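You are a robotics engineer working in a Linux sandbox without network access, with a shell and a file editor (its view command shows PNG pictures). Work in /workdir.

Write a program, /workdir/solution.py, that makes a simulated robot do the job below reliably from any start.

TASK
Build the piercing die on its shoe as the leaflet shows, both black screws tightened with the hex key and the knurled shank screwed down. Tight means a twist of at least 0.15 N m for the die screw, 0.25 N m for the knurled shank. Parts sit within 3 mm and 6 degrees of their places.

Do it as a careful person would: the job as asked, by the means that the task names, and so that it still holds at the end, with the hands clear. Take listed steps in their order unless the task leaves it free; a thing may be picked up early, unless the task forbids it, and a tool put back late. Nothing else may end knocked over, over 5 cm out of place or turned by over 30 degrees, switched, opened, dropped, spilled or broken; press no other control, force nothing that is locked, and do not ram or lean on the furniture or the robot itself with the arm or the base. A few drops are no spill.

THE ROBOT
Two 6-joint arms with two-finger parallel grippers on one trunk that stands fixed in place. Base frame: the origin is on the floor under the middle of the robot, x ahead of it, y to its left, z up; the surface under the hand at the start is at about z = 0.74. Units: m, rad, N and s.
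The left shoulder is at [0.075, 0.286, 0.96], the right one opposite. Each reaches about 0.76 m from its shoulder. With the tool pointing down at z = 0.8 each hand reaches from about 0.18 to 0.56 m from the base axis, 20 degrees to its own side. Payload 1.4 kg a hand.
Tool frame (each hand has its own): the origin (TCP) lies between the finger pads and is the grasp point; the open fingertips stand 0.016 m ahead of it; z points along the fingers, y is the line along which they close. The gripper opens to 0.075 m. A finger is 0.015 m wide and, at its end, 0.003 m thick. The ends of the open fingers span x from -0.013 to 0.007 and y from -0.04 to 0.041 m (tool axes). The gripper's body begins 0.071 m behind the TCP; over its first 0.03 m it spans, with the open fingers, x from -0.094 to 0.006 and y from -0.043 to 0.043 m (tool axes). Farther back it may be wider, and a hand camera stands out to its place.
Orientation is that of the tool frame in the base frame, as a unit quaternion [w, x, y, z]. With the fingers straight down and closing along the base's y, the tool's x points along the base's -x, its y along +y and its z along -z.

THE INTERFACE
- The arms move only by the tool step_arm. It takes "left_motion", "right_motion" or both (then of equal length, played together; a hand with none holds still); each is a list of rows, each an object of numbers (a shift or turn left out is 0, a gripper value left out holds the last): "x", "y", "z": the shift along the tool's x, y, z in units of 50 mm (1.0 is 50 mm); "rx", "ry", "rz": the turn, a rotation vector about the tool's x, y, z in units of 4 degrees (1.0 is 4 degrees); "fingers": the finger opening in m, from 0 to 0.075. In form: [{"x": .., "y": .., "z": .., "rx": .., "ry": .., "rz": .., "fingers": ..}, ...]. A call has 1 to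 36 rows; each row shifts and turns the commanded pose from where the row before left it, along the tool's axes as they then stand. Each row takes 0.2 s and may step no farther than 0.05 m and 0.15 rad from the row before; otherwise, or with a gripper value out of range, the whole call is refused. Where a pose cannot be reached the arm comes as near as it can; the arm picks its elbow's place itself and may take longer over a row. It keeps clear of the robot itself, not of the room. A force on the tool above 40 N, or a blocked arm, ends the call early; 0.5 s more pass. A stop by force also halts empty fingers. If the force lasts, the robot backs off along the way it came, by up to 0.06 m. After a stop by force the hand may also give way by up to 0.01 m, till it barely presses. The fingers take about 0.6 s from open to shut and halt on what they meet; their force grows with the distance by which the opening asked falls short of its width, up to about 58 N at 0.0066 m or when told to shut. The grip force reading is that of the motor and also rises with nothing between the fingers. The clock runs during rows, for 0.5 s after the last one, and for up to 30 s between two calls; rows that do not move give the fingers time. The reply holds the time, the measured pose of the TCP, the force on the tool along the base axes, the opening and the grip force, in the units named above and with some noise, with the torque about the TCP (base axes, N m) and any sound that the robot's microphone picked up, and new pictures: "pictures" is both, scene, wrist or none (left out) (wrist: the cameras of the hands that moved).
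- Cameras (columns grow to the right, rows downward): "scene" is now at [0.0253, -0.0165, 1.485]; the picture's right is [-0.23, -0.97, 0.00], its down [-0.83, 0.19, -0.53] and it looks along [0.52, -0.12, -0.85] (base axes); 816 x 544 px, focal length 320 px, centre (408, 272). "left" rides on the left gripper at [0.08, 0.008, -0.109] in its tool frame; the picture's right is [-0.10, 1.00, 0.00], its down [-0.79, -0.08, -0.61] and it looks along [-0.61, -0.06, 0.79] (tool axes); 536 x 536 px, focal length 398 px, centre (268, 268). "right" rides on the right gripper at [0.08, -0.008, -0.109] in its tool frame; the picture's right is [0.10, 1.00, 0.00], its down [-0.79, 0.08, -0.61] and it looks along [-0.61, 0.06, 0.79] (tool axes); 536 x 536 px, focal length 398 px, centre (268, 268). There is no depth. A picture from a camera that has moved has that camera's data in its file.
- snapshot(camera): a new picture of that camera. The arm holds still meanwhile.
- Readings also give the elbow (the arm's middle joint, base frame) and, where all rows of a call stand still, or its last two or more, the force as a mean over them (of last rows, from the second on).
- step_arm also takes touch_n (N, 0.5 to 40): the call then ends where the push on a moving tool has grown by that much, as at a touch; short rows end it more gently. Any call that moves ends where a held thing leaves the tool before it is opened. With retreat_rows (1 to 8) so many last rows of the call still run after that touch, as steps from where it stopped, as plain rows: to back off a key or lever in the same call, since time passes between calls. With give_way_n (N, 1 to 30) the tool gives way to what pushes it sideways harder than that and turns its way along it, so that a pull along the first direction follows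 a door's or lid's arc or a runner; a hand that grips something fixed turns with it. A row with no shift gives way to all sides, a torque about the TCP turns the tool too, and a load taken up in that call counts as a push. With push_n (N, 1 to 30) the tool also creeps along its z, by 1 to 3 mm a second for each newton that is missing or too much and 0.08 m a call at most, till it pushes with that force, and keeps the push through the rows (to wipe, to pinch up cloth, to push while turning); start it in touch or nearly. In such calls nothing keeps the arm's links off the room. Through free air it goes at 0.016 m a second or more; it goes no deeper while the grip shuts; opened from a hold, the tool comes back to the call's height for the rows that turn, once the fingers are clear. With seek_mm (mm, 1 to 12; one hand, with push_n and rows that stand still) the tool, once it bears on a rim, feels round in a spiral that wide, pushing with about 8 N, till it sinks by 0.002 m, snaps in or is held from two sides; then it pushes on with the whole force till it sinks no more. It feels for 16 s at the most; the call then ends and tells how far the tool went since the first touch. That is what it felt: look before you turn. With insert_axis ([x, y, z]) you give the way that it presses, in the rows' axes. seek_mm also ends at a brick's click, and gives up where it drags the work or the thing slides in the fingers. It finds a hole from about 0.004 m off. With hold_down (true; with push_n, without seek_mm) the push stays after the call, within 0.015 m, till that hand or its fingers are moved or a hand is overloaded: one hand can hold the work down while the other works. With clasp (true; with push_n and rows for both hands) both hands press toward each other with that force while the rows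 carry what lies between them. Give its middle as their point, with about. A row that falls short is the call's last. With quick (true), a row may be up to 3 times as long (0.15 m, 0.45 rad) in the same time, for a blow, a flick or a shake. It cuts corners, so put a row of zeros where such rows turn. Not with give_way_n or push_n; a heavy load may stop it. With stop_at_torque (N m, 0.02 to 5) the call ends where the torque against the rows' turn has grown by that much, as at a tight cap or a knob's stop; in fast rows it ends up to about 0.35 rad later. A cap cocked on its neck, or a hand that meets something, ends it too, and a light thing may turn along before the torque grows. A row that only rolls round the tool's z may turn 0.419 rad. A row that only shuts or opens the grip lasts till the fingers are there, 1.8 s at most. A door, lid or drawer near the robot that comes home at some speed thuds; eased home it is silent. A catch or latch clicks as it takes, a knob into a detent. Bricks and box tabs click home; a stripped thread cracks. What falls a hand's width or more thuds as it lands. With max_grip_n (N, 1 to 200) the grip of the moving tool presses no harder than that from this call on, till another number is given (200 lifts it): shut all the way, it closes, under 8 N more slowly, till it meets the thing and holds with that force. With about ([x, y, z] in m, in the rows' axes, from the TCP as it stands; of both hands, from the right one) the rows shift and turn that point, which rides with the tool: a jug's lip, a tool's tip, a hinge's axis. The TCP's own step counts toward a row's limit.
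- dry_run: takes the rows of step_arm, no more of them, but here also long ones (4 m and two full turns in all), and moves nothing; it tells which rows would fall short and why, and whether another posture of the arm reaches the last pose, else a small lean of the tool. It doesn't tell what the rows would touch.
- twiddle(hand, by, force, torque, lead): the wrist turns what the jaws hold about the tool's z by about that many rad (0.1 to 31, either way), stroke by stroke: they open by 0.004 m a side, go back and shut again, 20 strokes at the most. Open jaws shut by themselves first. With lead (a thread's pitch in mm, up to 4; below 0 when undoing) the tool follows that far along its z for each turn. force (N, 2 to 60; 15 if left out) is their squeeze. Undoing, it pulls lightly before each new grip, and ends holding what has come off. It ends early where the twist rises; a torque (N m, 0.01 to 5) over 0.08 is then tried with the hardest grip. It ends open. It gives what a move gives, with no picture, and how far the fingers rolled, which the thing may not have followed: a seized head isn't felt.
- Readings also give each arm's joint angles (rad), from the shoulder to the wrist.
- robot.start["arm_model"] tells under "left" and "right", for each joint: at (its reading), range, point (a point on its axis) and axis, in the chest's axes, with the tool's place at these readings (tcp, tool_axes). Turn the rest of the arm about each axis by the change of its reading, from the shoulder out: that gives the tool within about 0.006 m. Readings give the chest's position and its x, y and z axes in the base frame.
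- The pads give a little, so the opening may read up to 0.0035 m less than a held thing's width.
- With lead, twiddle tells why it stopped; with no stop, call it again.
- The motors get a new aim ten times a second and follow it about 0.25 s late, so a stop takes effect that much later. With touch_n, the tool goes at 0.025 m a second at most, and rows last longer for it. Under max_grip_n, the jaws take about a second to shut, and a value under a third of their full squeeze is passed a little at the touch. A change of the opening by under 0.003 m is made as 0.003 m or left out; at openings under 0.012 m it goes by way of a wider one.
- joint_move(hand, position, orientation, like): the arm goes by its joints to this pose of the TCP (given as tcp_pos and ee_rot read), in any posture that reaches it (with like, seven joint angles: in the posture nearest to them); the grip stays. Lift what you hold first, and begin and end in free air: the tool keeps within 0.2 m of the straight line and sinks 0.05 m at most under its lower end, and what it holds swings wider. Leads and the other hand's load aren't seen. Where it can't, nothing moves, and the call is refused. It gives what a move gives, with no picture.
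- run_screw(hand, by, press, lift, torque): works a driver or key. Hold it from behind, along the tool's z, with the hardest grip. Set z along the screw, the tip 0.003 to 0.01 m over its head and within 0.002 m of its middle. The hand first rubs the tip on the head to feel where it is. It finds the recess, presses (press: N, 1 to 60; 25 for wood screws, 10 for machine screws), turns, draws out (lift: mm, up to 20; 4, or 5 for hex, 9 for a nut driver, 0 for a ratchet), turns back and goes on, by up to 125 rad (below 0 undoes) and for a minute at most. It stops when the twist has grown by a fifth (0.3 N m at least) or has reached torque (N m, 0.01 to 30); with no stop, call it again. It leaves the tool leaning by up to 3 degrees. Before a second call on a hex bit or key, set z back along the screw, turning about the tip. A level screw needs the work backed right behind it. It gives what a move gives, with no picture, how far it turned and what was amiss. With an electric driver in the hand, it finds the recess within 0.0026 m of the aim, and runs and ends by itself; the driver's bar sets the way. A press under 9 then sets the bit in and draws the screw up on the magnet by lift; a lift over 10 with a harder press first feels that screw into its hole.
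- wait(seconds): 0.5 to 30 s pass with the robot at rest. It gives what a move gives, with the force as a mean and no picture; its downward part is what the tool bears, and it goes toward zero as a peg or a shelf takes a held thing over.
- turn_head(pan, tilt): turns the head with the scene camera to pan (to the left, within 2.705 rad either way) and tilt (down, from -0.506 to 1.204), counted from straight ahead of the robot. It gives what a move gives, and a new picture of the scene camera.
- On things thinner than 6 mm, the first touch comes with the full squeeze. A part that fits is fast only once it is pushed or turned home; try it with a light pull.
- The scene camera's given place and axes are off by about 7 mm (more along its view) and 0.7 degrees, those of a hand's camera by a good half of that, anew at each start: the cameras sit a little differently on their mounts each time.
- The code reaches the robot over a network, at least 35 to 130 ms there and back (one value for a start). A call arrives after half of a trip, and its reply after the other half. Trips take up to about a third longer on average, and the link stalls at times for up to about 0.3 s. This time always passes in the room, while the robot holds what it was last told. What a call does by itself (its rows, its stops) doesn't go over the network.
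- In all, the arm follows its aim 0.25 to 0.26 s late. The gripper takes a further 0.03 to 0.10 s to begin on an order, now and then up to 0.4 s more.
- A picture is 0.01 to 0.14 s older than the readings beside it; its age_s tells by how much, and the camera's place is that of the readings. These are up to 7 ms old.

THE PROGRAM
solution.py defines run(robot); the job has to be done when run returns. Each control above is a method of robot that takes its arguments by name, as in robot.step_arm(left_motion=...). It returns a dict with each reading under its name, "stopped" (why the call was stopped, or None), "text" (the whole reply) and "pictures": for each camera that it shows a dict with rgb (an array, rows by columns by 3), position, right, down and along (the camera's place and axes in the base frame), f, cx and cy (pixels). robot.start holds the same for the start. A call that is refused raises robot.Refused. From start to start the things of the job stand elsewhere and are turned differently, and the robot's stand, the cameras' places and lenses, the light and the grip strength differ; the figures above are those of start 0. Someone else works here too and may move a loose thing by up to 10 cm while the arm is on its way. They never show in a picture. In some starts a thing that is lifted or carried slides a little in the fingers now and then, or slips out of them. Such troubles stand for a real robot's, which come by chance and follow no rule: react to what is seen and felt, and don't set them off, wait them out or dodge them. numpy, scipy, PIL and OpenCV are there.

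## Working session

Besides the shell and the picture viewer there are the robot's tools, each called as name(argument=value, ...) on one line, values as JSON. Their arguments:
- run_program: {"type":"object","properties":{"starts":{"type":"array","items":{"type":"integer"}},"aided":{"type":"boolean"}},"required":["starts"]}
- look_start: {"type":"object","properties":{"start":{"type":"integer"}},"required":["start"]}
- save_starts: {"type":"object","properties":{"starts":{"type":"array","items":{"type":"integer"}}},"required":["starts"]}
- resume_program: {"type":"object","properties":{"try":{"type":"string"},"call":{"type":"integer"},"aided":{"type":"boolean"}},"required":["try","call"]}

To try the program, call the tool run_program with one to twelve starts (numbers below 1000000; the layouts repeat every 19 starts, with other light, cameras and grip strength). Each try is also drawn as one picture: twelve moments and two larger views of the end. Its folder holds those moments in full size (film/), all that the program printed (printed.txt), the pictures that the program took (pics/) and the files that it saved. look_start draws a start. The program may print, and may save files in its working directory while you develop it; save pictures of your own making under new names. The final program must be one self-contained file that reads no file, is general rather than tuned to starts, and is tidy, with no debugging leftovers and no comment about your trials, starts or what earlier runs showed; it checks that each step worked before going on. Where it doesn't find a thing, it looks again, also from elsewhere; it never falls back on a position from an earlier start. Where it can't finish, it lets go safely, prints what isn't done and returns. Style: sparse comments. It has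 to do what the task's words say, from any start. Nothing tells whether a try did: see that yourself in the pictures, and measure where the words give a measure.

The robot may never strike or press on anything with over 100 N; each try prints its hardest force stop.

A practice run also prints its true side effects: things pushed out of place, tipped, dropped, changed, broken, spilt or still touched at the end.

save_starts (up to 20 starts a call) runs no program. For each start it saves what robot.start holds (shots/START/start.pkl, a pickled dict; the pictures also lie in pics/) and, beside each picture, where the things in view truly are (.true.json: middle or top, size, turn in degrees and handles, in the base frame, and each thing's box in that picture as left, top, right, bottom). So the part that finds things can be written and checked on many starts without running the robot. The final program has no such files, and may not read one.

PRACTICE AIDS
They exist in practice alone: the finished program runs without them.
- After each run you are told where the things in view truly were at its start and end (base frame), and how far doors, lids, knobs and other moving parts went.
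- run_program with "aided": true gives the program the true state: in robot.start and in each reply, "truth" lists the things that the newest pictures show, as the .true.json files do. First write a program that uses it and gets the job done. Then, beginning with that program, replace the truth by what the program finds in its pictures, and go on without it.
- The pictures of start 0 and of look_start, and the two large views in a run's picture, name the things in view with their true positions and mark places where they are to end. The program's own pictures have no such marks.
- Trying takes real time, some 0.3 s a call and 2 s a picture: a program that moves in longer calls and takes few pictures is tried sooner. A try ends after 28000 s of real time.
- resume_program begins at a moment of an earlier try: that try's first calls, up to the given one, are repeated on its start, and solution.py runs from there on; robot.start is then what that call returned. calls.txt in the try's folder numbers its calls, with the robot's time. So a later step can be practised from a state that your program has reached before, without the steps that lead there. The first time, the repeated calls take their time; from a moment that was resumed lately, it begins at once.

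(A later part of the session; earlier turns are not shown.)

```bash
cd /workdir && cat runs/036_start1/notes.txt && ls runs/036_start1 && wc -l src/*.py dev/*.py
```

```text
shank plan left 7.04 tilt 80 [-7.88  0.   46.39] direct
  spot shank q 2.24 1.0 share 0.68 157 [-1.5  0.   0. ] [ 0.07 -0.16  0.18 -0.16]
   miss [-0.03  0.52 -1.2 ]
  grip 19.2 20.0 [ 0.66 -0.68 -0.21  0.13  0.26  0.44]
[('knurled s', array([647.,  92.,  59.]), 110.0, 108)]
  in hand 0.73 161 [ 1.68  0.04  1.24 -0.12  2.4   0.72] 19.2
  host ['plate', 'bush', 'bush', 'punch', 'punch'] 0.4 143 [-0.31 -1.17  1.54 -0.25  0.16 -0.1 ]
== state 612 
[('punch pla', array([ 458., -111.,   84.]), 90.0, 0), ('knurled s', array([ 457., -107.,  152.]), 116.0, 3)]
   miss [ 1.5  -1.06  1.79]
== state 615 
3 [-0.39  0.4   2.9 ] [-3.9  2.5  0.4] [('knurled s', array([ 459., -111.,  125.]), 116.0, 0)]
1 [-0.31  0.13  2.11] [-3.3  4.2  2.2] [('knurled s', array([ 459., -111.,  125.]), 116.0, 0)]
-1 [ 0.07 -1.04  2.11] [-4.   4.2  3.3] [('knurled s', array([ 459., -111.,  125.]), 116.0, 0)]
-3 [ 0.27 -2.04  1.91] [-5.1  6.6  3.8] [('knurled s', array([ 459., -112.,  125.]), 115.0, 0)]
-5 [ 0.33 -2.54  1.67] [-3.2  5.5  5.2] [('knurled s', array([ 459., -112.,  125.]), 115.0, 0)]
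== state 630 
calls.txt
film
film.png
notes.txt
pics
printed.txt
shots
solution.py
state612.pkl
state615.pkl
state630.pkl
   116 src/m0_geom.py
   143 src/m1_arm.py
    71 src/m2_view.py
   203 src/m3_things.py
   133 src/m4_edges.py
    97 src/m4b_calib.py
    75 src/m4c_scene.py
   241 src/m4d_parts.py
   190 src/m5_body.py
   163 src/m6_survey.py
   211 src/m7_plan.py
   116 src/m8_hands.py
    12 dev/build.py
     9 dev/c1.py
    12 dev/c2.py
    12 dev/c3.py
    49 dev/data.py
     9 dev/f1.py
    22 dev/g1.py
    40 dev/g2.py
    16 dev/g3.py
    36 dev/g4.py
    36 dev/g5.py
    53 dev/g6.py
    23 dev/g7.py
    14 dev/k0.py
    16 dev/k1.py
    24 dev/k2.py
    17 dev/k3.py
    11 dev/k4.py
    17 dev/k5.py
     4 dev/k6.py
     7 dev/k7.py
    19 dev/k8.py
    55 dev/kin.py
  1759 dev/lib.py
    10 dev/mont.py
    27 dev/p1.py
    14 dev/p2.py
    11 dev/q1.py
     5 dev/sh.py
    28 dev/simple.py
    10 dev/sub.py
    21 dev/t1.py
    33 dev/t2.py
    29 dev/t3.py
    24 dev/t4.py
    14 dev/t5.py
    58 dev/vis0.py
     6 dev/x_a.py
     6 dev/x_b.py
    39 dev/x_c.py
     8 dev/x_cal.py
    53 dev/x_common.py
    20 dev/x_d.py
    14 dev/x_d0.py
    23 dev/x_settle.py
    15 dev/x_survey.py
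  4499 total
```

```bash
cd /workdir && cat src/m0_geom.py src/m1_arm.py src/m2_view.py
```

```text
"""Builds the piercing die on its shoe.

Lengths are in mm. The world frame is the base frame with z = 0 on the bench top.
"""
from functools import cache
from itertools import product

import cv2
import numpy as np
from scipy.optimize import least_squares
from scipy.spatial.transform import Rotation
import pickle, time, os  #dbg

cv2.setNumThreads(1)
rad = np.radians
norm = np.linalg.norm
BENCH = np.array([0, 0, 740.0])
UP = np.array([0, 0, 1.0])


class Trouble(Exception):
    """A step did not work out."""


class Lost(Trouble):
    """A thing is no longer where it was thought to be."""

    def __init__(self, thing, how):
        super().__init__(f'the {thing.kind} {how}')
        self.thing = thing


LOG = []  #dbg
def note(*a):  #dbg
    with open('notes.txt', 'a') as f:  #dbg
        print(*[np.round(x, 2) if isinstance(x, (float, np.ndarray, np.floating)) else x for x in a], file=f)  #dbg
np.set_printoptions(precision=2, suppress=True, linewidth=170)  #dbg


# ---------------------------------------------------------------- geometry

def shift(x=0.0, y=0.0, z=0.0):
    return np.array([[1, 0, 0, x], [0, 1, 0, y], [0, 0, 1, z], [0, 0, 0, 1.0]])


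def rot_x(a):
    c, s = np.cos(a), np.sin(a)
    return np.array([[1, 0, 0, 0], [0, c, -s, 0], [0, s, c, 0], [0, 0, 0, 1]])


def rot_y(a):
    c, s = np.cos(a), np.sin(a)
    return np.array([[c, 0, s, 0], [0, 1, 0, 0], [-s, 0, c, 0], [0, 0, 0, 1]])


def rot_z(a):
    c, s = np.cos(a), np.sin(a)
    return np.array([[c, -s, 0, 0], [s, c, 0, 0], [0, 0, 1, 0], [0, 0, 0, 1]])


def frame(R, p):
    T = np.eye(4)
    T[:3, :3], T[:3, 3] = R, p
    return T


def inverse(T):
    return frame(T[:3, :3].T, -T[:3, 3] @ T[:3, :3])


def apply(T, points):
    return np.asarray(points) @ T[:3, :3].T + T[:3, 3]


def twist(x):
    """Pose from a shift and a rotation vector."""
    return frame(cv2.Rodrigues(np.array(x[3:6], float))[0], x[:3])


def untwist(T):
    return np.r_[T[:3, 3], Rotation.from_matrix(T[:3, :3]).as_rotvec()]


def adjoint(T):
    A = np.zeros((6, 6))
    A[:3, :3] = A[3:, 3:] = T[:3, :3]
    A[:3, 3:] = np.cross(T[:3, 3], T[:3, :3], axisb=0, axisc=0)
    return A


def flat(x, y, yaw=0.0, z=0.0):
    return shift(x, y, z) @ rot_z(yaw)


def yaw_of(T):
    return np.arctan2(T[1, 0], T[0, 0])


def wrap(a, period=2 * np.pi):
    return (a + period / 2) % period - period / 2


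def unit(v):
    return v / np.maximum(norm(v, axis=-1, keepdims=True), 1e-9)


def blend(A, B, t):
    return A @ twist(untwist(inverse(A) @ B) * t)


DOWN = np.diag([-1.0, 1, -1, 1])


def pointing(heading, tilt):
    """Tool turned down, its fingers leaning by tilt toward heading, the camera on the other side."""
    return rot_z(heading) @ rot_y(-tilt) @ DOWN


# ---------------------------------------------------------------- arms

WRIST = np.array([44, 0, 166.3])
UPPER, FORE, CRANK = 264.0, np.hypot(245, 60), np.arctan2(245, 60)
JOINT_AXES = (2, 1, 1, 1, 0, 2)
LINK_MASS = np.array([0, 1.0, 0.8, 0.4, 0, 0.9])
# Slices of a finger along the tool's z: (z, lowest x, thickness). Its straight edge is at x = 7.
FINGER = np.array([(16, -3, 3), (0, -19, 6.5), (-20, -38, 14), (-35, -56, 24), (-45, -76, 33), (-60, -94, 36)])
# An arm's errors: joint zeros, sag of joints 2 to 5, backlash of joint 1, shoulder pose, camera pose.
ZERO, SAG, LASH, MOUNT, CAMERA = slice(0, 6), slice(6, 10), 10, slice(11, 17), slice(17, 23)
ERROR_MEAN = np.r_[np.zeros(6), rad([0.05, 0.22, 0.4, 1.5]), rad(0.06), 0, 0, 2, 0, rad(-0.55), np.zeros(7)]
ERROR_SPREAD = np.r_[rad([1.8] * 6), rad([0.1, 0.15, 0.4, 0.8]), rad(0.03),
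                     5, 5, 5, rad([0.4, 0.4, 0.01]), 5, 5, 5, rad([0.6] * 3)]


class Arm:
    """Kinematics of one arm, with a model of how its true pose differs from its readings."""

    def __init__(self, name, start):
        self.name = name
        self.side = 1 if name == 'left' else -1
        self.base = np.array([60, 300.0 * self.side, 220])
        swing = sorted((2.583 * self.side, -3.019 * self.side))
        self.low = np.array([swing[0], -1.536, 0.45, -1.536, -1.536, -2.059])
        self.high = np.array([swing[1], 2.059, 2.95, 1.536, 1.536, 2.059])
        self.error = ERROR_MEAN.copy()
        self.slack = 0.0
        self.q = self.wood = None
        self.read(start)
        self.command = self.reading
        self.opening = self.width
        self.mount = inverse(self.reading) @ camera_frame(start['pictures'][name])

    def read(self, reply):
        w, x, y, z = reply[self.name + '_ee_rot']
        self.reading = frame(Rotation.from_quat([x, y, z, w]).as_matrix(),
                             1000 * np.array(reply[self.name + '_tcp_pos']) - BENCH)
        self.force = np.array(reply[self.name + '_contact_force'])
        self.torque = np.array(reply[self.name + '_ft_torque'])
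        self.width = 1000 * reply[self.name + '_gripper_width']
        q = self.solve(self.reading)
        if self.q is not None:
            self.slack = np.clip(self.slack - (q[0] - self.q[0]) / ERROR_MEAN[LASH], -1, 1)
        self.q = q

    def chain(self, q):
        """Frames of the six joints and of the tool."""
        frames = [shift(*self.base) @ rot_z(q[0])]
        for step in (shift(20) @ rot_y(q[1]), shift(z=UPPER) @ rot_y(q[2] - np.pi / 2),
                     shift(245, 0, 60) @ rot_y(q[3] - np.pi / 2), shift(z=-74) @ rot_x(q[4]),
                     rot_z(q[5]), DOWN @ shift(*WRIST)):
            frames.append(frames[-1] @ step)
        return np.array(frames)

    def solve(self, T):
        """Joint angles for one pose or many; the arm is stretched where they are too far."""
        x, y, z = np.moveaxis(T[..., :3, 3] - T[..., :3, :3] @ WRIST - self.base, -1, 0)
        swing = np.arctan2(y, x)
        R = np.moveaxis(T[..., :3, :3] * (-1, 1, -1), (-2, -1), (0, 1))
        out, across = np.cos(swing) * R[0] + np.sin(swing) * R[1], np.cos(swing) * R[1] - np.sin(swing) * R[0]
        pitch = np.arctan2(out[2], R[2, 2])
        r, z = np.hypot(x, y) - 20 + 74 * np.sin(pitch), z + 74 * np.cos(pitch)
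        bend = np.arccos(np.clip((r * r + z * z - UPPER ** 2 - FORE ** 2) / (2 * UPPER * FORE), -1, 1))
        shoulder = np.arctan2(r, z) - np.arctan2(FORE * np.sin(bend), UPPER + FORE * np.cos(bend))
        elbow = bend - CRANK + np.pi / 2
        return np.stack([swing, shoulder, elbow, pitch - shoulder - elbow + np.pi,
                         np.arcsin(np.clip(-across[2], -1, 1)), np.arctan2(across[0], across[1])], -1)

    def load(self, q):
        """Gravity's torque on each joint in N m."""
        F = self.chain(q)
        p = F[:, :3, 3]
        centres = np.array([p[0], (p[1] + p[2]) / 2, (p[2] + p[3]) / 2, p[4], p[4], p[5] - 46 * F[5, :3, 2]])
        mass = np.cumsum(LINK_MASS[::-1])[::-1]
        lever = np.cumsum((centres * LINK_MASS[:, None])[::-1], 0)[::-1] - mass[:, None] * p[:6]
        axes = F[range(6), :3, JOINT_AXES]
        return 0.0098 * (lever[:, 0] * axes[:, 1] - lever[:, 1] * axes[:, 0])

    def deflection(self, load, slack):
        d = self.error[ZERO].copy()
        d[1:5] += self.error[SAG] * load[1:5]
        d[0] += self.error[LASH] * slack
        return d

    def stand(self):
        return shift(*self.base) @ twist(self.error[MOUNT]) @ shift(*-self.base)

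    def true_chain(self, q, slack):
        return self.stand() @ self.chain(q + self.deflection(self.load(q), slack))

    @property
    def pose(self):
        return self.true_chain(self.q, self.slack)[6]

    @property
    def eye(self):
        """The camera's pose in the tool frame."""
        return self.mount @ twist(self.error[CAMERA])

    def joints_for(self, T):
        """The joint readings at which the tool is truly at T, or as near as they allow."""
        q = self.solve(inverse(self.stand()) @ T)
        return np.clip(q - self.deflection(self.load(q - self.deflection(self.load(q), 0)), 0), self.low, self.high)

    def nearest(self, T):
        return T if self.margin(T) >= 0 else self.true_chain(self.joints_for(T), 0)[6]

    def margin(self, T):
        """How far the joints stay from their limits at one pose or many, in rad."""
        q = self.solve(inverse(self.stand()) @ T) - self.error[ZERO]
        return np.minimum(q - self.low, self.high - q).min(-1)

    def camera_jacobian(self, q, slack):
        """The camera's pose, and its motion in its own frame for a change of each error."""
        F = self.true_chain(q, slack)
        camera = F[6] @ self.eye
        back = inverse(camera)
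        joints = np.array([adjoint(back @ F[i])[:, 3 + JOINT_AXES[i]] for i in range(6)]).T
        return camera, np.c_[joints, joints[:, 1:5] * self.load(q)[1:5], joints[:, 0] * slack,
                             adjoint(back @ shift(*self.base)), np.eye(6)]

    def around(self, swing, radius, z, tilt=0.0, roll=0.0):
        """Tool pose in cylinder coordinates about the shoulder; angles in degrees."""
        return (flat(*self.base[:2], rad(swing)) @ shift(radius, 0, z) @ rot_y(-rad(tilt))
                @ rot_z(rad(roll)) @ DOWN)

    def arc(self, A, B):
        """Poses from A to B that swing about the shoulder and turn each wrist joint evenly."""
        ends = []
        for T in (A, B):
            q = self.solve(T)
            local = apply(rot_z(-q[0]), T[:3, 3] - self.base)
            ends.append(np.r_[local, q[0], q[1] + q[2] + q[3] - np.pi, q[4], q[5]])
        change = ends[1] - ends[0]
        count = int(max(norm(change[:3]) + 500 * abs(change[3]), 300 * abs(change[3:]).sum()) / 25) + 1
        path = []
        for t in np.arange(1, count + 1) / count:
            x, y, z, swing, pitch, lean, roll = ends[0] + t * change
            path.append(shift(*self.base) @ rot_z(swing) @ shift(x, y, z) @ rot_y(pitch) @ rot_x(lean)
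                        @ rot_z(roll) @ DOWN)
        return path


# ---------------------------------------------------------------- pictures

def camera_frame(picture):
    u, _, v = np.linalg.svd(np.c_[picture['right'], picture['down'], picture['along']])
    return frame(u @ v, 1000 * np.array(picture['position']) - BENCH)


def sample(image, pixels):
    """Bilinear look-up at an array of (column, row)."""
    points = np.asarray(pixels, np.float32).reshape(-1, 2)
    count = len(points)
    grid = np.zeros((-(-count // 1024) * 1024 or 1024, 2), np.float32)
    grid[:count] = points
    values = cv2.remap(image, grid.reshape(-1, 1024, 2), None, cv2.INTER_LINEAR)
    return values.reshape(len(grid), *image.shape[2:])[:count].reshape(*np.shape(pixels)[:-1], *image.shape[2:])


class View:
    """A picture with its camera's pose; that of a hand camera follows the arm's calibration."""

    def __init__(self, picture, arm=None):
        self.rgb = np.ascontiguousarray(picture['rgb'])
        self.f = picture['f']
        self.centre = np.array([picture['cx'], picture['cy']]) - 0.5
        self.arm = arm
        self.pose = camera_frame(picture)
        if arm:
            self.q, self.slack, self.width = arm.q, arm.slack, arm.width
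        self.update()

    def update(self):
        self.free = np.zeros(self.rgb.shape[:2], np.uint8)
        self.free[2:-2, 2:-2] = 1
        if self.arm:
            self.tool = self.arm.true_chain(self.q, self.slack)[6]
            self.pose = self.tool @ self.arm.eye
            self.hide_fingers()

    def hide_fingers(self):
        for side in (-1, 1):
            slices = [[(x, side * (self.width / 2 + y), z) for x, y in ((7, 0), (7, thick), (low, 0))]
                      for z, low, thick in FINGER]
            for a, b in zip(slices, slices[1:]):
                self.hide(apply(self.tool, a + b), 4)
        self.hide(apply(self.tool, list(product((7,), (-150, 150), (-54, -105)))), 4)

    def hide(self, points, border=2):
        local = apply(inverse(self.pose), points)
        if (local[:, 2] > 5).all():
            hull = cv2.convexHull(np.round(self.pixels(local)).astype(np.int32))
            cv2.fillConvexPoly(self.free, hull, 0)
            cv2.polylines(self.free, [hull], True, 0, 2 * border)

    def pixels(self, local):
        return local[..., :2] / np.maximum(local[..., 2:], 1) * self.f + self.centre

    def project(self, points):
        return self.pixels(apply(inverse(self.pose), points))

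    def on_plane(self, pixels, z):
        rays = (np.asarray(pixels) - self.centre) / self.f @ self.pose[:3, :2].T + self.pose[:3, 2]
        return self.pose[:3, 3] + rays * (z - self.pose[2, 3]) / np.minimum(rays[..., 2:], -1e-3)

    def shows(self, pixels):
        return sample(self.free, pixels) > 0

    @property
    def image(self):
        return cv2.GaussianBlur(self.rgb.astype(np.float32), (0, 0), 0.7)
```

```bash
cd /workdir && cat src/m3_things.py src/m4_edges.py
```

```text
# ---------------------------------------------------------------- things

COLOURS = ['steel', 'polished', 'black', 'brass', 'bronze', 'blue', 'grey', 'bright', 'hole', 'cream', 'red']


def ring(x, y, z, radius, count=24):
    """Points on a level circle and their tangents."""
    a = np.arange(count) * 2 * np.pi / count
    return np.c_[x + radius * np.cos(a), y + radius * np.sin(a), z + 0 * a], np.c_[-np.sin(a), np.cos(a), 0 * a]


def polygon(corners, step):
    """Points along a closed polygon and their tangents."""
    sides = np.roll(corners, -1, 0) - corners
    ends = np.r_[0, np.cumsum(norm(sides, axis=1))]
    count = max(int(ends[-1] / step), 8)
    at = (np.arange(count) + 0.5) * ends[-1] / count
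    i = np.searchsorted(ends, at) - 1
    tangents = unit(sides[i])
    return corners[i] + tangents * (at - ends[i])[:, None], tangents


class Solid:
    """An upright cylinder (one size) or slab with cut corners (two sizes), from z0 to z1."""

    def __init__(self, z0, z1, size, colour, corner=0.0, chamfer=0.6, at=np.eye(4)):
        self.round = np.isscalar(size)
        self.half = np.r_[np.ones(2) * size, z1 - z0] / 2
        self.pose = at @ shift(z=(z0 + z1) / 2)
        self.colour, self.corner, self.chamfer = colour, corner, chamfer
        h = self.half[2]
        self.vertices = np.vstack([self.section(z, inset) for z, inset in
                                   ((-h, chamfer), (chamfer - h, 0), (h - chamfer, 0), (h, chamfer))])

    def section(self, z, inset=0.0):
        a, b = self.half[:2] - inset
        if self.round:
            return apply(self.pose, ring(0, 0, z, a)[0])
        c = max(self.corner, 0.1)
        half = np.array([(a, b - c), (a - c, b), (c - a, b), (-a, b - c)])
        return apply(self.pose, np.c_[np.vstack([half, -half]), np.full(8, z)])

    def surface(self, step):
        """Points on the solid, and their normals times the area that each stands for."""
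        a, b, h = self.half
        levels = max(round(2 * h / step), 2)
        points, normals = [], []
        for z in ((np.arange(levels) + 0.5) / levels * 2 - 1) * h:
            around, tangents = polygon(self.section(z), step)
            points.append(around)
            normals.append(np.cross(tangents, self.pose[:3, 2]) * norm(np.diff(around, axis=0), axis=1).max() * 2 * h / levels)
        fine = min(step * 0.7, a / 2.6)
        x, y = np.meshgrid(*(np.arange(0.5 - round(w / fine), round(w / fine)) * w / round(w / fine) for w in (a, b)))
        inside = np.hypot(x, y) < a if self.round else abs(x) + abs(y) < a + b - self.corner
        for s in (-1, 1):
            points.append(apply(self.pose, np.c_[x[inside], y[inside], np.full(inside.sum(), s * h)]))
            normals.append(np.tile(s * self.pose[:3, 2] * 4 * a * b / x.size, (inside.sum(), 1)))
        return np.vstack(points), np.vstack(normals)


class Shape:
    """Solids, and the mouths (x, y, z, radius) of the holes in their top faces."""

    def __init__(self, solids, holes=()):
        self.solids, self.holes = solids, np.reshape(holes, (-1, 4))
        self.vertices = np.vstack([s.vertices for s in solids])
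        self.height = self.vertices[:, 2].max()
        self.radius = norm(self.vertices[:, :2], axis=1).max()
        self.round = all(s.round for s in solids)
        self.skin = np.vstack([polygon(s.section(z), 8 + self.radius / 10)[0] for s in solids
                               for z in np.linspace(-s.half[2], s.half[2], 2 + int(s.half[2] / 8))])
        faces = [s.surface(1.6 + (self.radius + self.height / 4) / 14) for s in solids]
        self.points, self.normals = (np.vstack(column) for column in zip(*faces))
        self.colours = np.repeat([COLOURS.index(s.colour) for s in solids], [len(f[0]) for f in faces])
        for x, y, z, radius in self.holes:
            mouth = (norm(self.points[:, :2] - (x, y), axis=1) < radius) & (self.normals[:, 2] != 0)
            self.colours[mouth] = COLOURS.index('hole')


def turned(*steps, bore=0):
    """A round part from its (length, diameter, colour) steps, foot first."""
    levels = np.cumsum([0] + [step[0] for step in steps])
    solids = [Solid(z0, z1, d, colour) for z0, z1, (_, d, colour) in zip(levels, levels[1:], steps)]
    return Shape(solids, [(0, 0, levels[-1], bore / 2)] if bore else ())


def drilled(size, corner, height, colour, holes, extras=()):
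    return Shape([Solid(0, height, size, colour, corner, 0.3), *extras], [(x, y, height, r) for x, y, r in holes])


def clamps(x, size, height, colour):
    return [solid for s in (-1, 1) for solid in (Solid(0, height, size, colour, at=shift(s * x)),
                                                 Solid(height, height + 7, 15, colour, at=shift(s * x)))]


PINS, SCREWS = ((-23, 18), (23, -18)), ((23, 18), (-23, -18))
PILLARS, PUNCHES = ((-58, 0), (58, 0)), ((-12.5, 0), (12.5, 0))
RACK_HOLES = ((-75, 55, 8.4), (-25, 55, 8.4), (25, 55, 5.4), (75, 55, 5.4), (-75, 0, 5.4), (-25, 0, 5.4),
              (25, 0, 4), (75, 0, 4), (-50, -55, 4.4), (0, -55, 8.4), (50, -55, 8.4))
LEAN = shift(z=4) @ rot_y(np.pi / 6)


def holes(places, radius):
    return [(x, y, radius) for x, y in places]


SHAPES = {
    'shoe': drilled((180, 100), 6, 25, 'grey', holes(PILLARS, 9) + holes(PINS, 5.9) + holes(SCREWS, 4.85),
                    clamps(104, (28, 40), 8, 'grey')),
    'rack': drilled((200, 165), 4, 25, 'cream', RACK_HOLES, clamps(111, (22, 22), 5, 'cream')),
    'block': drilled((68, 56), 3, 16, 'grey', holes(PINS, 6.1) + holes(SCREWS, 4.9) + holes(PUNCHES, 9.1)),
    'plate': drilled((160, 50), 5, 18, 'bright', holes(PILLARS, 13.1) + holes(PUNCHES, 6.1) + [(0, 0, 5.1)]),
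    'pin': turned((35, 10, 'steel')),
    'button': turned((16, 16, 'brass'), (9, 19, 'brass'), bore=10.5),
    'screw': turned((21, 8, 'black'), (8, 13, 'black')),
    'pillar': turned((110, 16, 'polished')),
    'spring': turned((50, 32, 'blue'), bore=18),
    'bush': turned((18, 24, 'bronze'), (9, 30, 'bronze'), bore=17),
    'punch': turned((37, 10, 'steel'), (10, 14, 'black')),
    'shank': turned((16, 7, 'black'), (10, 44, 'black'), (37, 20, 'steel')),
    'stand': drilled((50, 50), 3, 25, 'cream', [(0, 0, 4.4)], clamps(35, (20, 20), 4, 'cream')),
    'key': Shape([Solid(0, 100, 6.6, 'black'), Solid(100, 118, (80, 18), 'red', 2, 2)]),
    'leaflet': Shape([Solid(0, 300, (150, 423), 'cream', at=LEAN @ shift(74)), Solid(0, 4, (300, 423), 'cream', at=shift(149))]),
    'card': Shape([Solid(-1, 0, (297, 420), 'cream', chamfer=0)]),
    'die': Shape([Solid(25, 116, (160, 50), 'grey')]),
    'hand': Shape([Solid(-20, 16, (45, 45), 'black', at=shift(-16)), Solid(-85, -20, (104, 96), 'black', at=shift(-44)),
                   Solid(-130, -98, (110, 50), 'black', at=shift(50)), Solid(-215, -85, 80, 'black', at=shift(-44))]),
    'forearm': Shape([Solid(0, 330, 100, 'grey', at=shift(z=55) @ rot_y(np.pi / 2))]),
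    'trunk': Shape([Solid(45, 116, (260, 850), 'grey', at=shift(38)), Solid(110, 800, 110, 'grey'),
                    *[Solid(110, 260, 120, 'grey', at=shift(60, y)) for y in (-300, 300)]]),
}


PARTS = {'pin': 2, 'block': 1, 'button': 2, 'screw': 2, 'pillar': 2, 'spring': 2, 'plate': 1, 'bush': 2, 'punch': 2,
         'shank': 1}
REVERSIBLE = ('pin', 'pillar', 'spring')
# How far from upright a part comes to rest on a flat top, in degrees.
RESTS = {'pin': (0, 90), 'block': (0,), 'button': (0, 85, 180), 'screw': (81, 180), 'pillar': (90,),
         'spring': (0, 90), 'plate': (0,), 'bush': (0, 81, 180), 'punch': (0, 87), 'shank': (108,)}


def resting(kind, tilt):
    """Pose of a part that rests at the origin."""
    T = rot_y(rad(tilt)) @ shift(z=-SHAPES[kind].height / 2)
    return shift(z=-apply(T, SHAPES[kind].vertices)[:, 2].min()) @ T


class Thing:
    def __init__(self, kind, pose):
        self.kind, self.shape, self.pose = kind, SHAPES[kind], pose
        self.firm = kind not in PARTS and kind != 'key'

    @property
    def middle(self):
        return apply(self.pose, UP * self.shape.height / 2)

    @property
    def top(self):
        """Height of the level face on which a part may lie, or None."""
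        if self.firm and self.kind in ('shoe', 'rack', 'block', 'plate'):
            return self.pose[2, 3] + self.shape.holes[0, 2]


class Obstacles:
    """Distances to the solids of some things."""

    def __init__(self, things):
        solids = [(t.pose @ s.pose, s) for t in things for s in t.shape.solids]
        self.back = np.array([inverse(T)[:3] for T, _ in solids]).reshape(-1, 3, 4)
        self.half = np.array([s.half for _, s in solids]).reshape(-1, 3, 1)
        self.round = np.array([s.round for _, s in solids], bool)

    def each(self, points, chosen=slice(None)):
        back, half, is_round = self.back[chosen], self.half[chosen], self.round[chosen]
        local = abs(back[:, :, :3] @ points.T + back[:, :, 3:])
        local[is_round, 0] = np.hypot(local[is_round, 0], local[is_round, 1])
        local[is_round, 1] = 0
        local -= half
        return np.where(local.max(1) > 0, np.sqrt((np.maximum(local, 0) ** 2).sum(1)), local.max(1))

    def distance(self, points, horizon=30.0):
        """Distance of each point to the nearest solid, up to the horizon."""
        centre = points.mean(0)
        near = self.each(centre[None])[:, 0] < norm(points - centre, axis=1).max() + horizon
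        return self.each(points, near).min(0, initial=horizon)

    def hidden(self, points, eye):
        """Which points lie behind a solid, seen from the eye."""
        start = self.back[:, :, :3] @ points.T + self.back[:, :, 3:]
        ray = self.back[:, :, :3] @ unit(eye - points).T
        ray[abs(ray) < 1e-9] = 1e-9
        half = self.half - 0.9
        a, b = (-half - start) / ray, (half - start) / ray
        enter, leave = np.minimum(a, b), np.maximum(a, b)
        s, r = start[self.round, :2], ray[self.round, :2]
        square = (r * r).sum(1)
        nearest = -(s * r).sum(1) / square
        room = nearest ** 2 - ((s * s).sum(1) - half[self.round, 0] ** 2) / square
        chord = np.where(room > 0, np.sqrt(abs(room)), -1)
        enter[self.round, 0], leave[self.round, 0] = nearest - chord, nearest + chord
        return (np.maximum(enter.max(1), 0) < np.minimum(leave.min(1), norm(eye - points, axis=1))).any(0)


# ---------------------------------------------------------------- edge fitting

def edge_points(view, thing, pose, others):
    """Points and tangents, in the thing's frame, of the edges that the view should show."""
    to_camera = inverse(view.pose) @ pose
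    eye = inverse(to_camera)[:3, 3]
    shape = thing.shape
    step = max(4 * norm(eye) / view.f, shape.radius / 22)
    lines = []
    if shape.round or thing.kind == 'key':
        for solid in shape.solids:
            hull = cv2.convexHull(view.pixels(apply(to_camera, solid.vertices)).astype(np.float32), returnPoints=False)
            lines.append(polygon(solid.vertices[hull[:, 0]], step))
    if thing.kind != 'key':
        top = shape.solids[-1 if shape.round else 0]
        if eye[2] > shape.height + 0.2 * norm(eye):
            lines.append(polygon(top.section(top.half[2], top.chamfer), step))
            lines += [ring(*hole, 20) for hole in shape.holes]
    if not lines:
        return np.zeros((0, 3)), np.zeros((0, 3))
    points, tangents = (np.vstack(column) for column in zip(*lines))
    if thing.kind == 'spring':  # its coil ends lie under its full height
        points[:, 2] = points[:, 2].clip(3, shape.height - 3)
    world = apply(pose, points)
    seen = view.shows(view.project(world))
    seen &= ~Obstacles([Thing(thing.kind, pose), *others]).hidden(world, view.pose[:3, 3])
    return points[seen], tangents[seen]


def find_edges(image, pixels, normals, reach):
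    """Offset along each normal to the strongest edge nearby, and its strength."""
    s = np.arange(-reach - 1, reach + 1.01, 0.5)
    profile = sample(image, pixels[:, None] + s[:, None] * normals[:, None])
    slope, s = norm(profile[:, 2:] - profile[:, :-2], axis=2), s[1:-1]
    k = np.argmax((slope * np.exp(-0.5 * (s / reach) ** 2))[:, 1:-1], 1) + 1
    a, b, c = (slope[np.arange(len(k)), k + j] for j in (-1, 0, 1))
    return s[k] + 0.5 * np.clip(0.5 * (a - c) / np.minimum(a - 2 * b + c, -1e-6), -1, 1), b


class Group:
    """Things that keep their places to each other, in the frame of a point near them."""

    def __init__(self, members, point):
        self.members, self.pose = members, shift(*point)

    def edges(self, view, pose, others):
        lines = []
        for thing in self.members:
            local = inverse(self.pose) @ thing.pose
            points, tangents = edge_points(view, thing, pose @ local, [t for t in others if t is not thing])
            lines.append((apply(local, points), tangents @ local[:3, :3].T))
        return (np.vstack(column) for column in zip(*lines))


class Fit:
    """A thing's pose fitted to edges in some views.

    The pose moves along the columns of freedom (twists in the thing's frame, each as long as its
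    expected error). Gives the share of edge points that were matched, and the information gained.
    """

    def __init__(self, views, thing, pose, freedom, others=(), reaches=(6, 4, 2, 2)):
        moved = np.zeros(freedom.shape[1])
        self.pose, self.share, self.count, self.information = pose, 0.0, 0, np.zeros((6, 6))
        images = [view.image for view in views]
        for reach in reaches:
            terms = [self.match(view, image, thing, others, reach) for view, image in zip(views, images)]
            J, offsets, strength = (np.concatenate(column) for column in zip(*terms))
            self.count = len(offsets)
            if self.count < 12:
                self.share = 0.0
                return
            A, step = J @ freedom, np.zeros_like(moved)
            for scale in (reach / 1.5, reach / 3, reach / 5, reach / 5):
                weights = np.clip(strength / 6 - 0.4, 0, 1) / (scale ** 2 + (offsets - A @ step) ** 2) / 4
                step = np.linalg.solve(A.T * weights @ A + np.eye(len(step)), A.T * weights @ offsets - moved)
            moved += step
            self.pose = self.pose @ twist(freedom @ step)
            self.share = np.mean((abs(offsets - A @ step) < 0.8) & (strength > 4))
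            self.information = J.T * weights @ J
        self.moved = moved

    def match(self, view, image, thing, others, reach):
        if isinstance(thing, Group):
            points, tangents = thing.edges(view, self.pose, others)
        else:
            points, tangents = edge_points(view, thing, self.pose, others)
        T = inverse(view.pose) @ self.pose
        local = apply(T, points)
        pixels = view.pixels(local)
        along = unit(view.pixels(apply(T, points + 0.1 * tangents)) - pixels)
        normals = np.c_[-along[:, 1], along[:, 0]]
        offsets, strength = find_edges(image, pixels, normals, reach)
        depth = np.maximum(local[:, 2:], 1)
        pull = np.c_[normals, -(normals * local[:, :2] / depth).sum(1)] * view.f / depth @ T[:3, :3]
        return np.c_[pull, np.cross(points, pull)], offsets, strength


def freedom(pose, *motions):
    """Twists in a thing's frame for motions in the world: (direction, size) or (axis, size, point)."""
    columns = [np.r_[np.multiply(m[0], m[1]), 0, 0, 0] if len(m) == 2
               else m[1] * np.r_[np.cross(m[2], m[0]), m[0]] for m in motions]
    return adjoint(inverse(pose)) @ np.array(columns).T


def sliding(thing, pose, mm, angle, lift=0.01):
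    middle = apply(pose, UP * thing.shape.height / 2)
    return freedom(pose, ((1, 0, 0), mm), ((0, 1, 0), mm), (UP, lift), (UP, angle, middle))


def loose(mm, angle):
    return np.diag([mm] * 3 + [angle] * 3)


def register(view, thing, others, span):
    """Fits the pose of a big thing that may lie span pixels from where it is expected."""
    if span < 8:
        return Fit([view], thing, thing.pose, loose(3, 0.015), others, (span, 3, 2, 2))
    image = view.image
    slope = np.sqrt((cv2.Sobel(image, -1, 1, 0) ** 2 + cv2.Sobel(image, -1, 0, 1) ** 2).sum(2))
    slope = cv2.GaussianBlur(np.minimum(slope, 100), (0, 0), 2) * view.free
    offsets = np.mgrid[-span:span + 1:2, -span:span + 1:2].reshape(2, -1).T
    fits = []
    for turn in (0, -0.05, 0.05) if span > 25 else (0,):
        pose = thing.pose @ rot_z(turn)
        points = edge_points(view, thing, pose, others)[0]
        if len(points):
            best = offsets[sample(slope, view.project(apply(pose, points)) + offsets[:, None]).mean(1).argmax()]
            pose = shift(*view.pose[:3, :2] @ best * apply(inverse(view.pose), pose[:3, 3])[2] / view.f) @ pose
        fits.append(Fit([view], thing, pose, loose(15, 0.05), others, (8, 6, 4, 3, 2, 2)))
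    return max(fits, key=lambda fit: fit.share)
```

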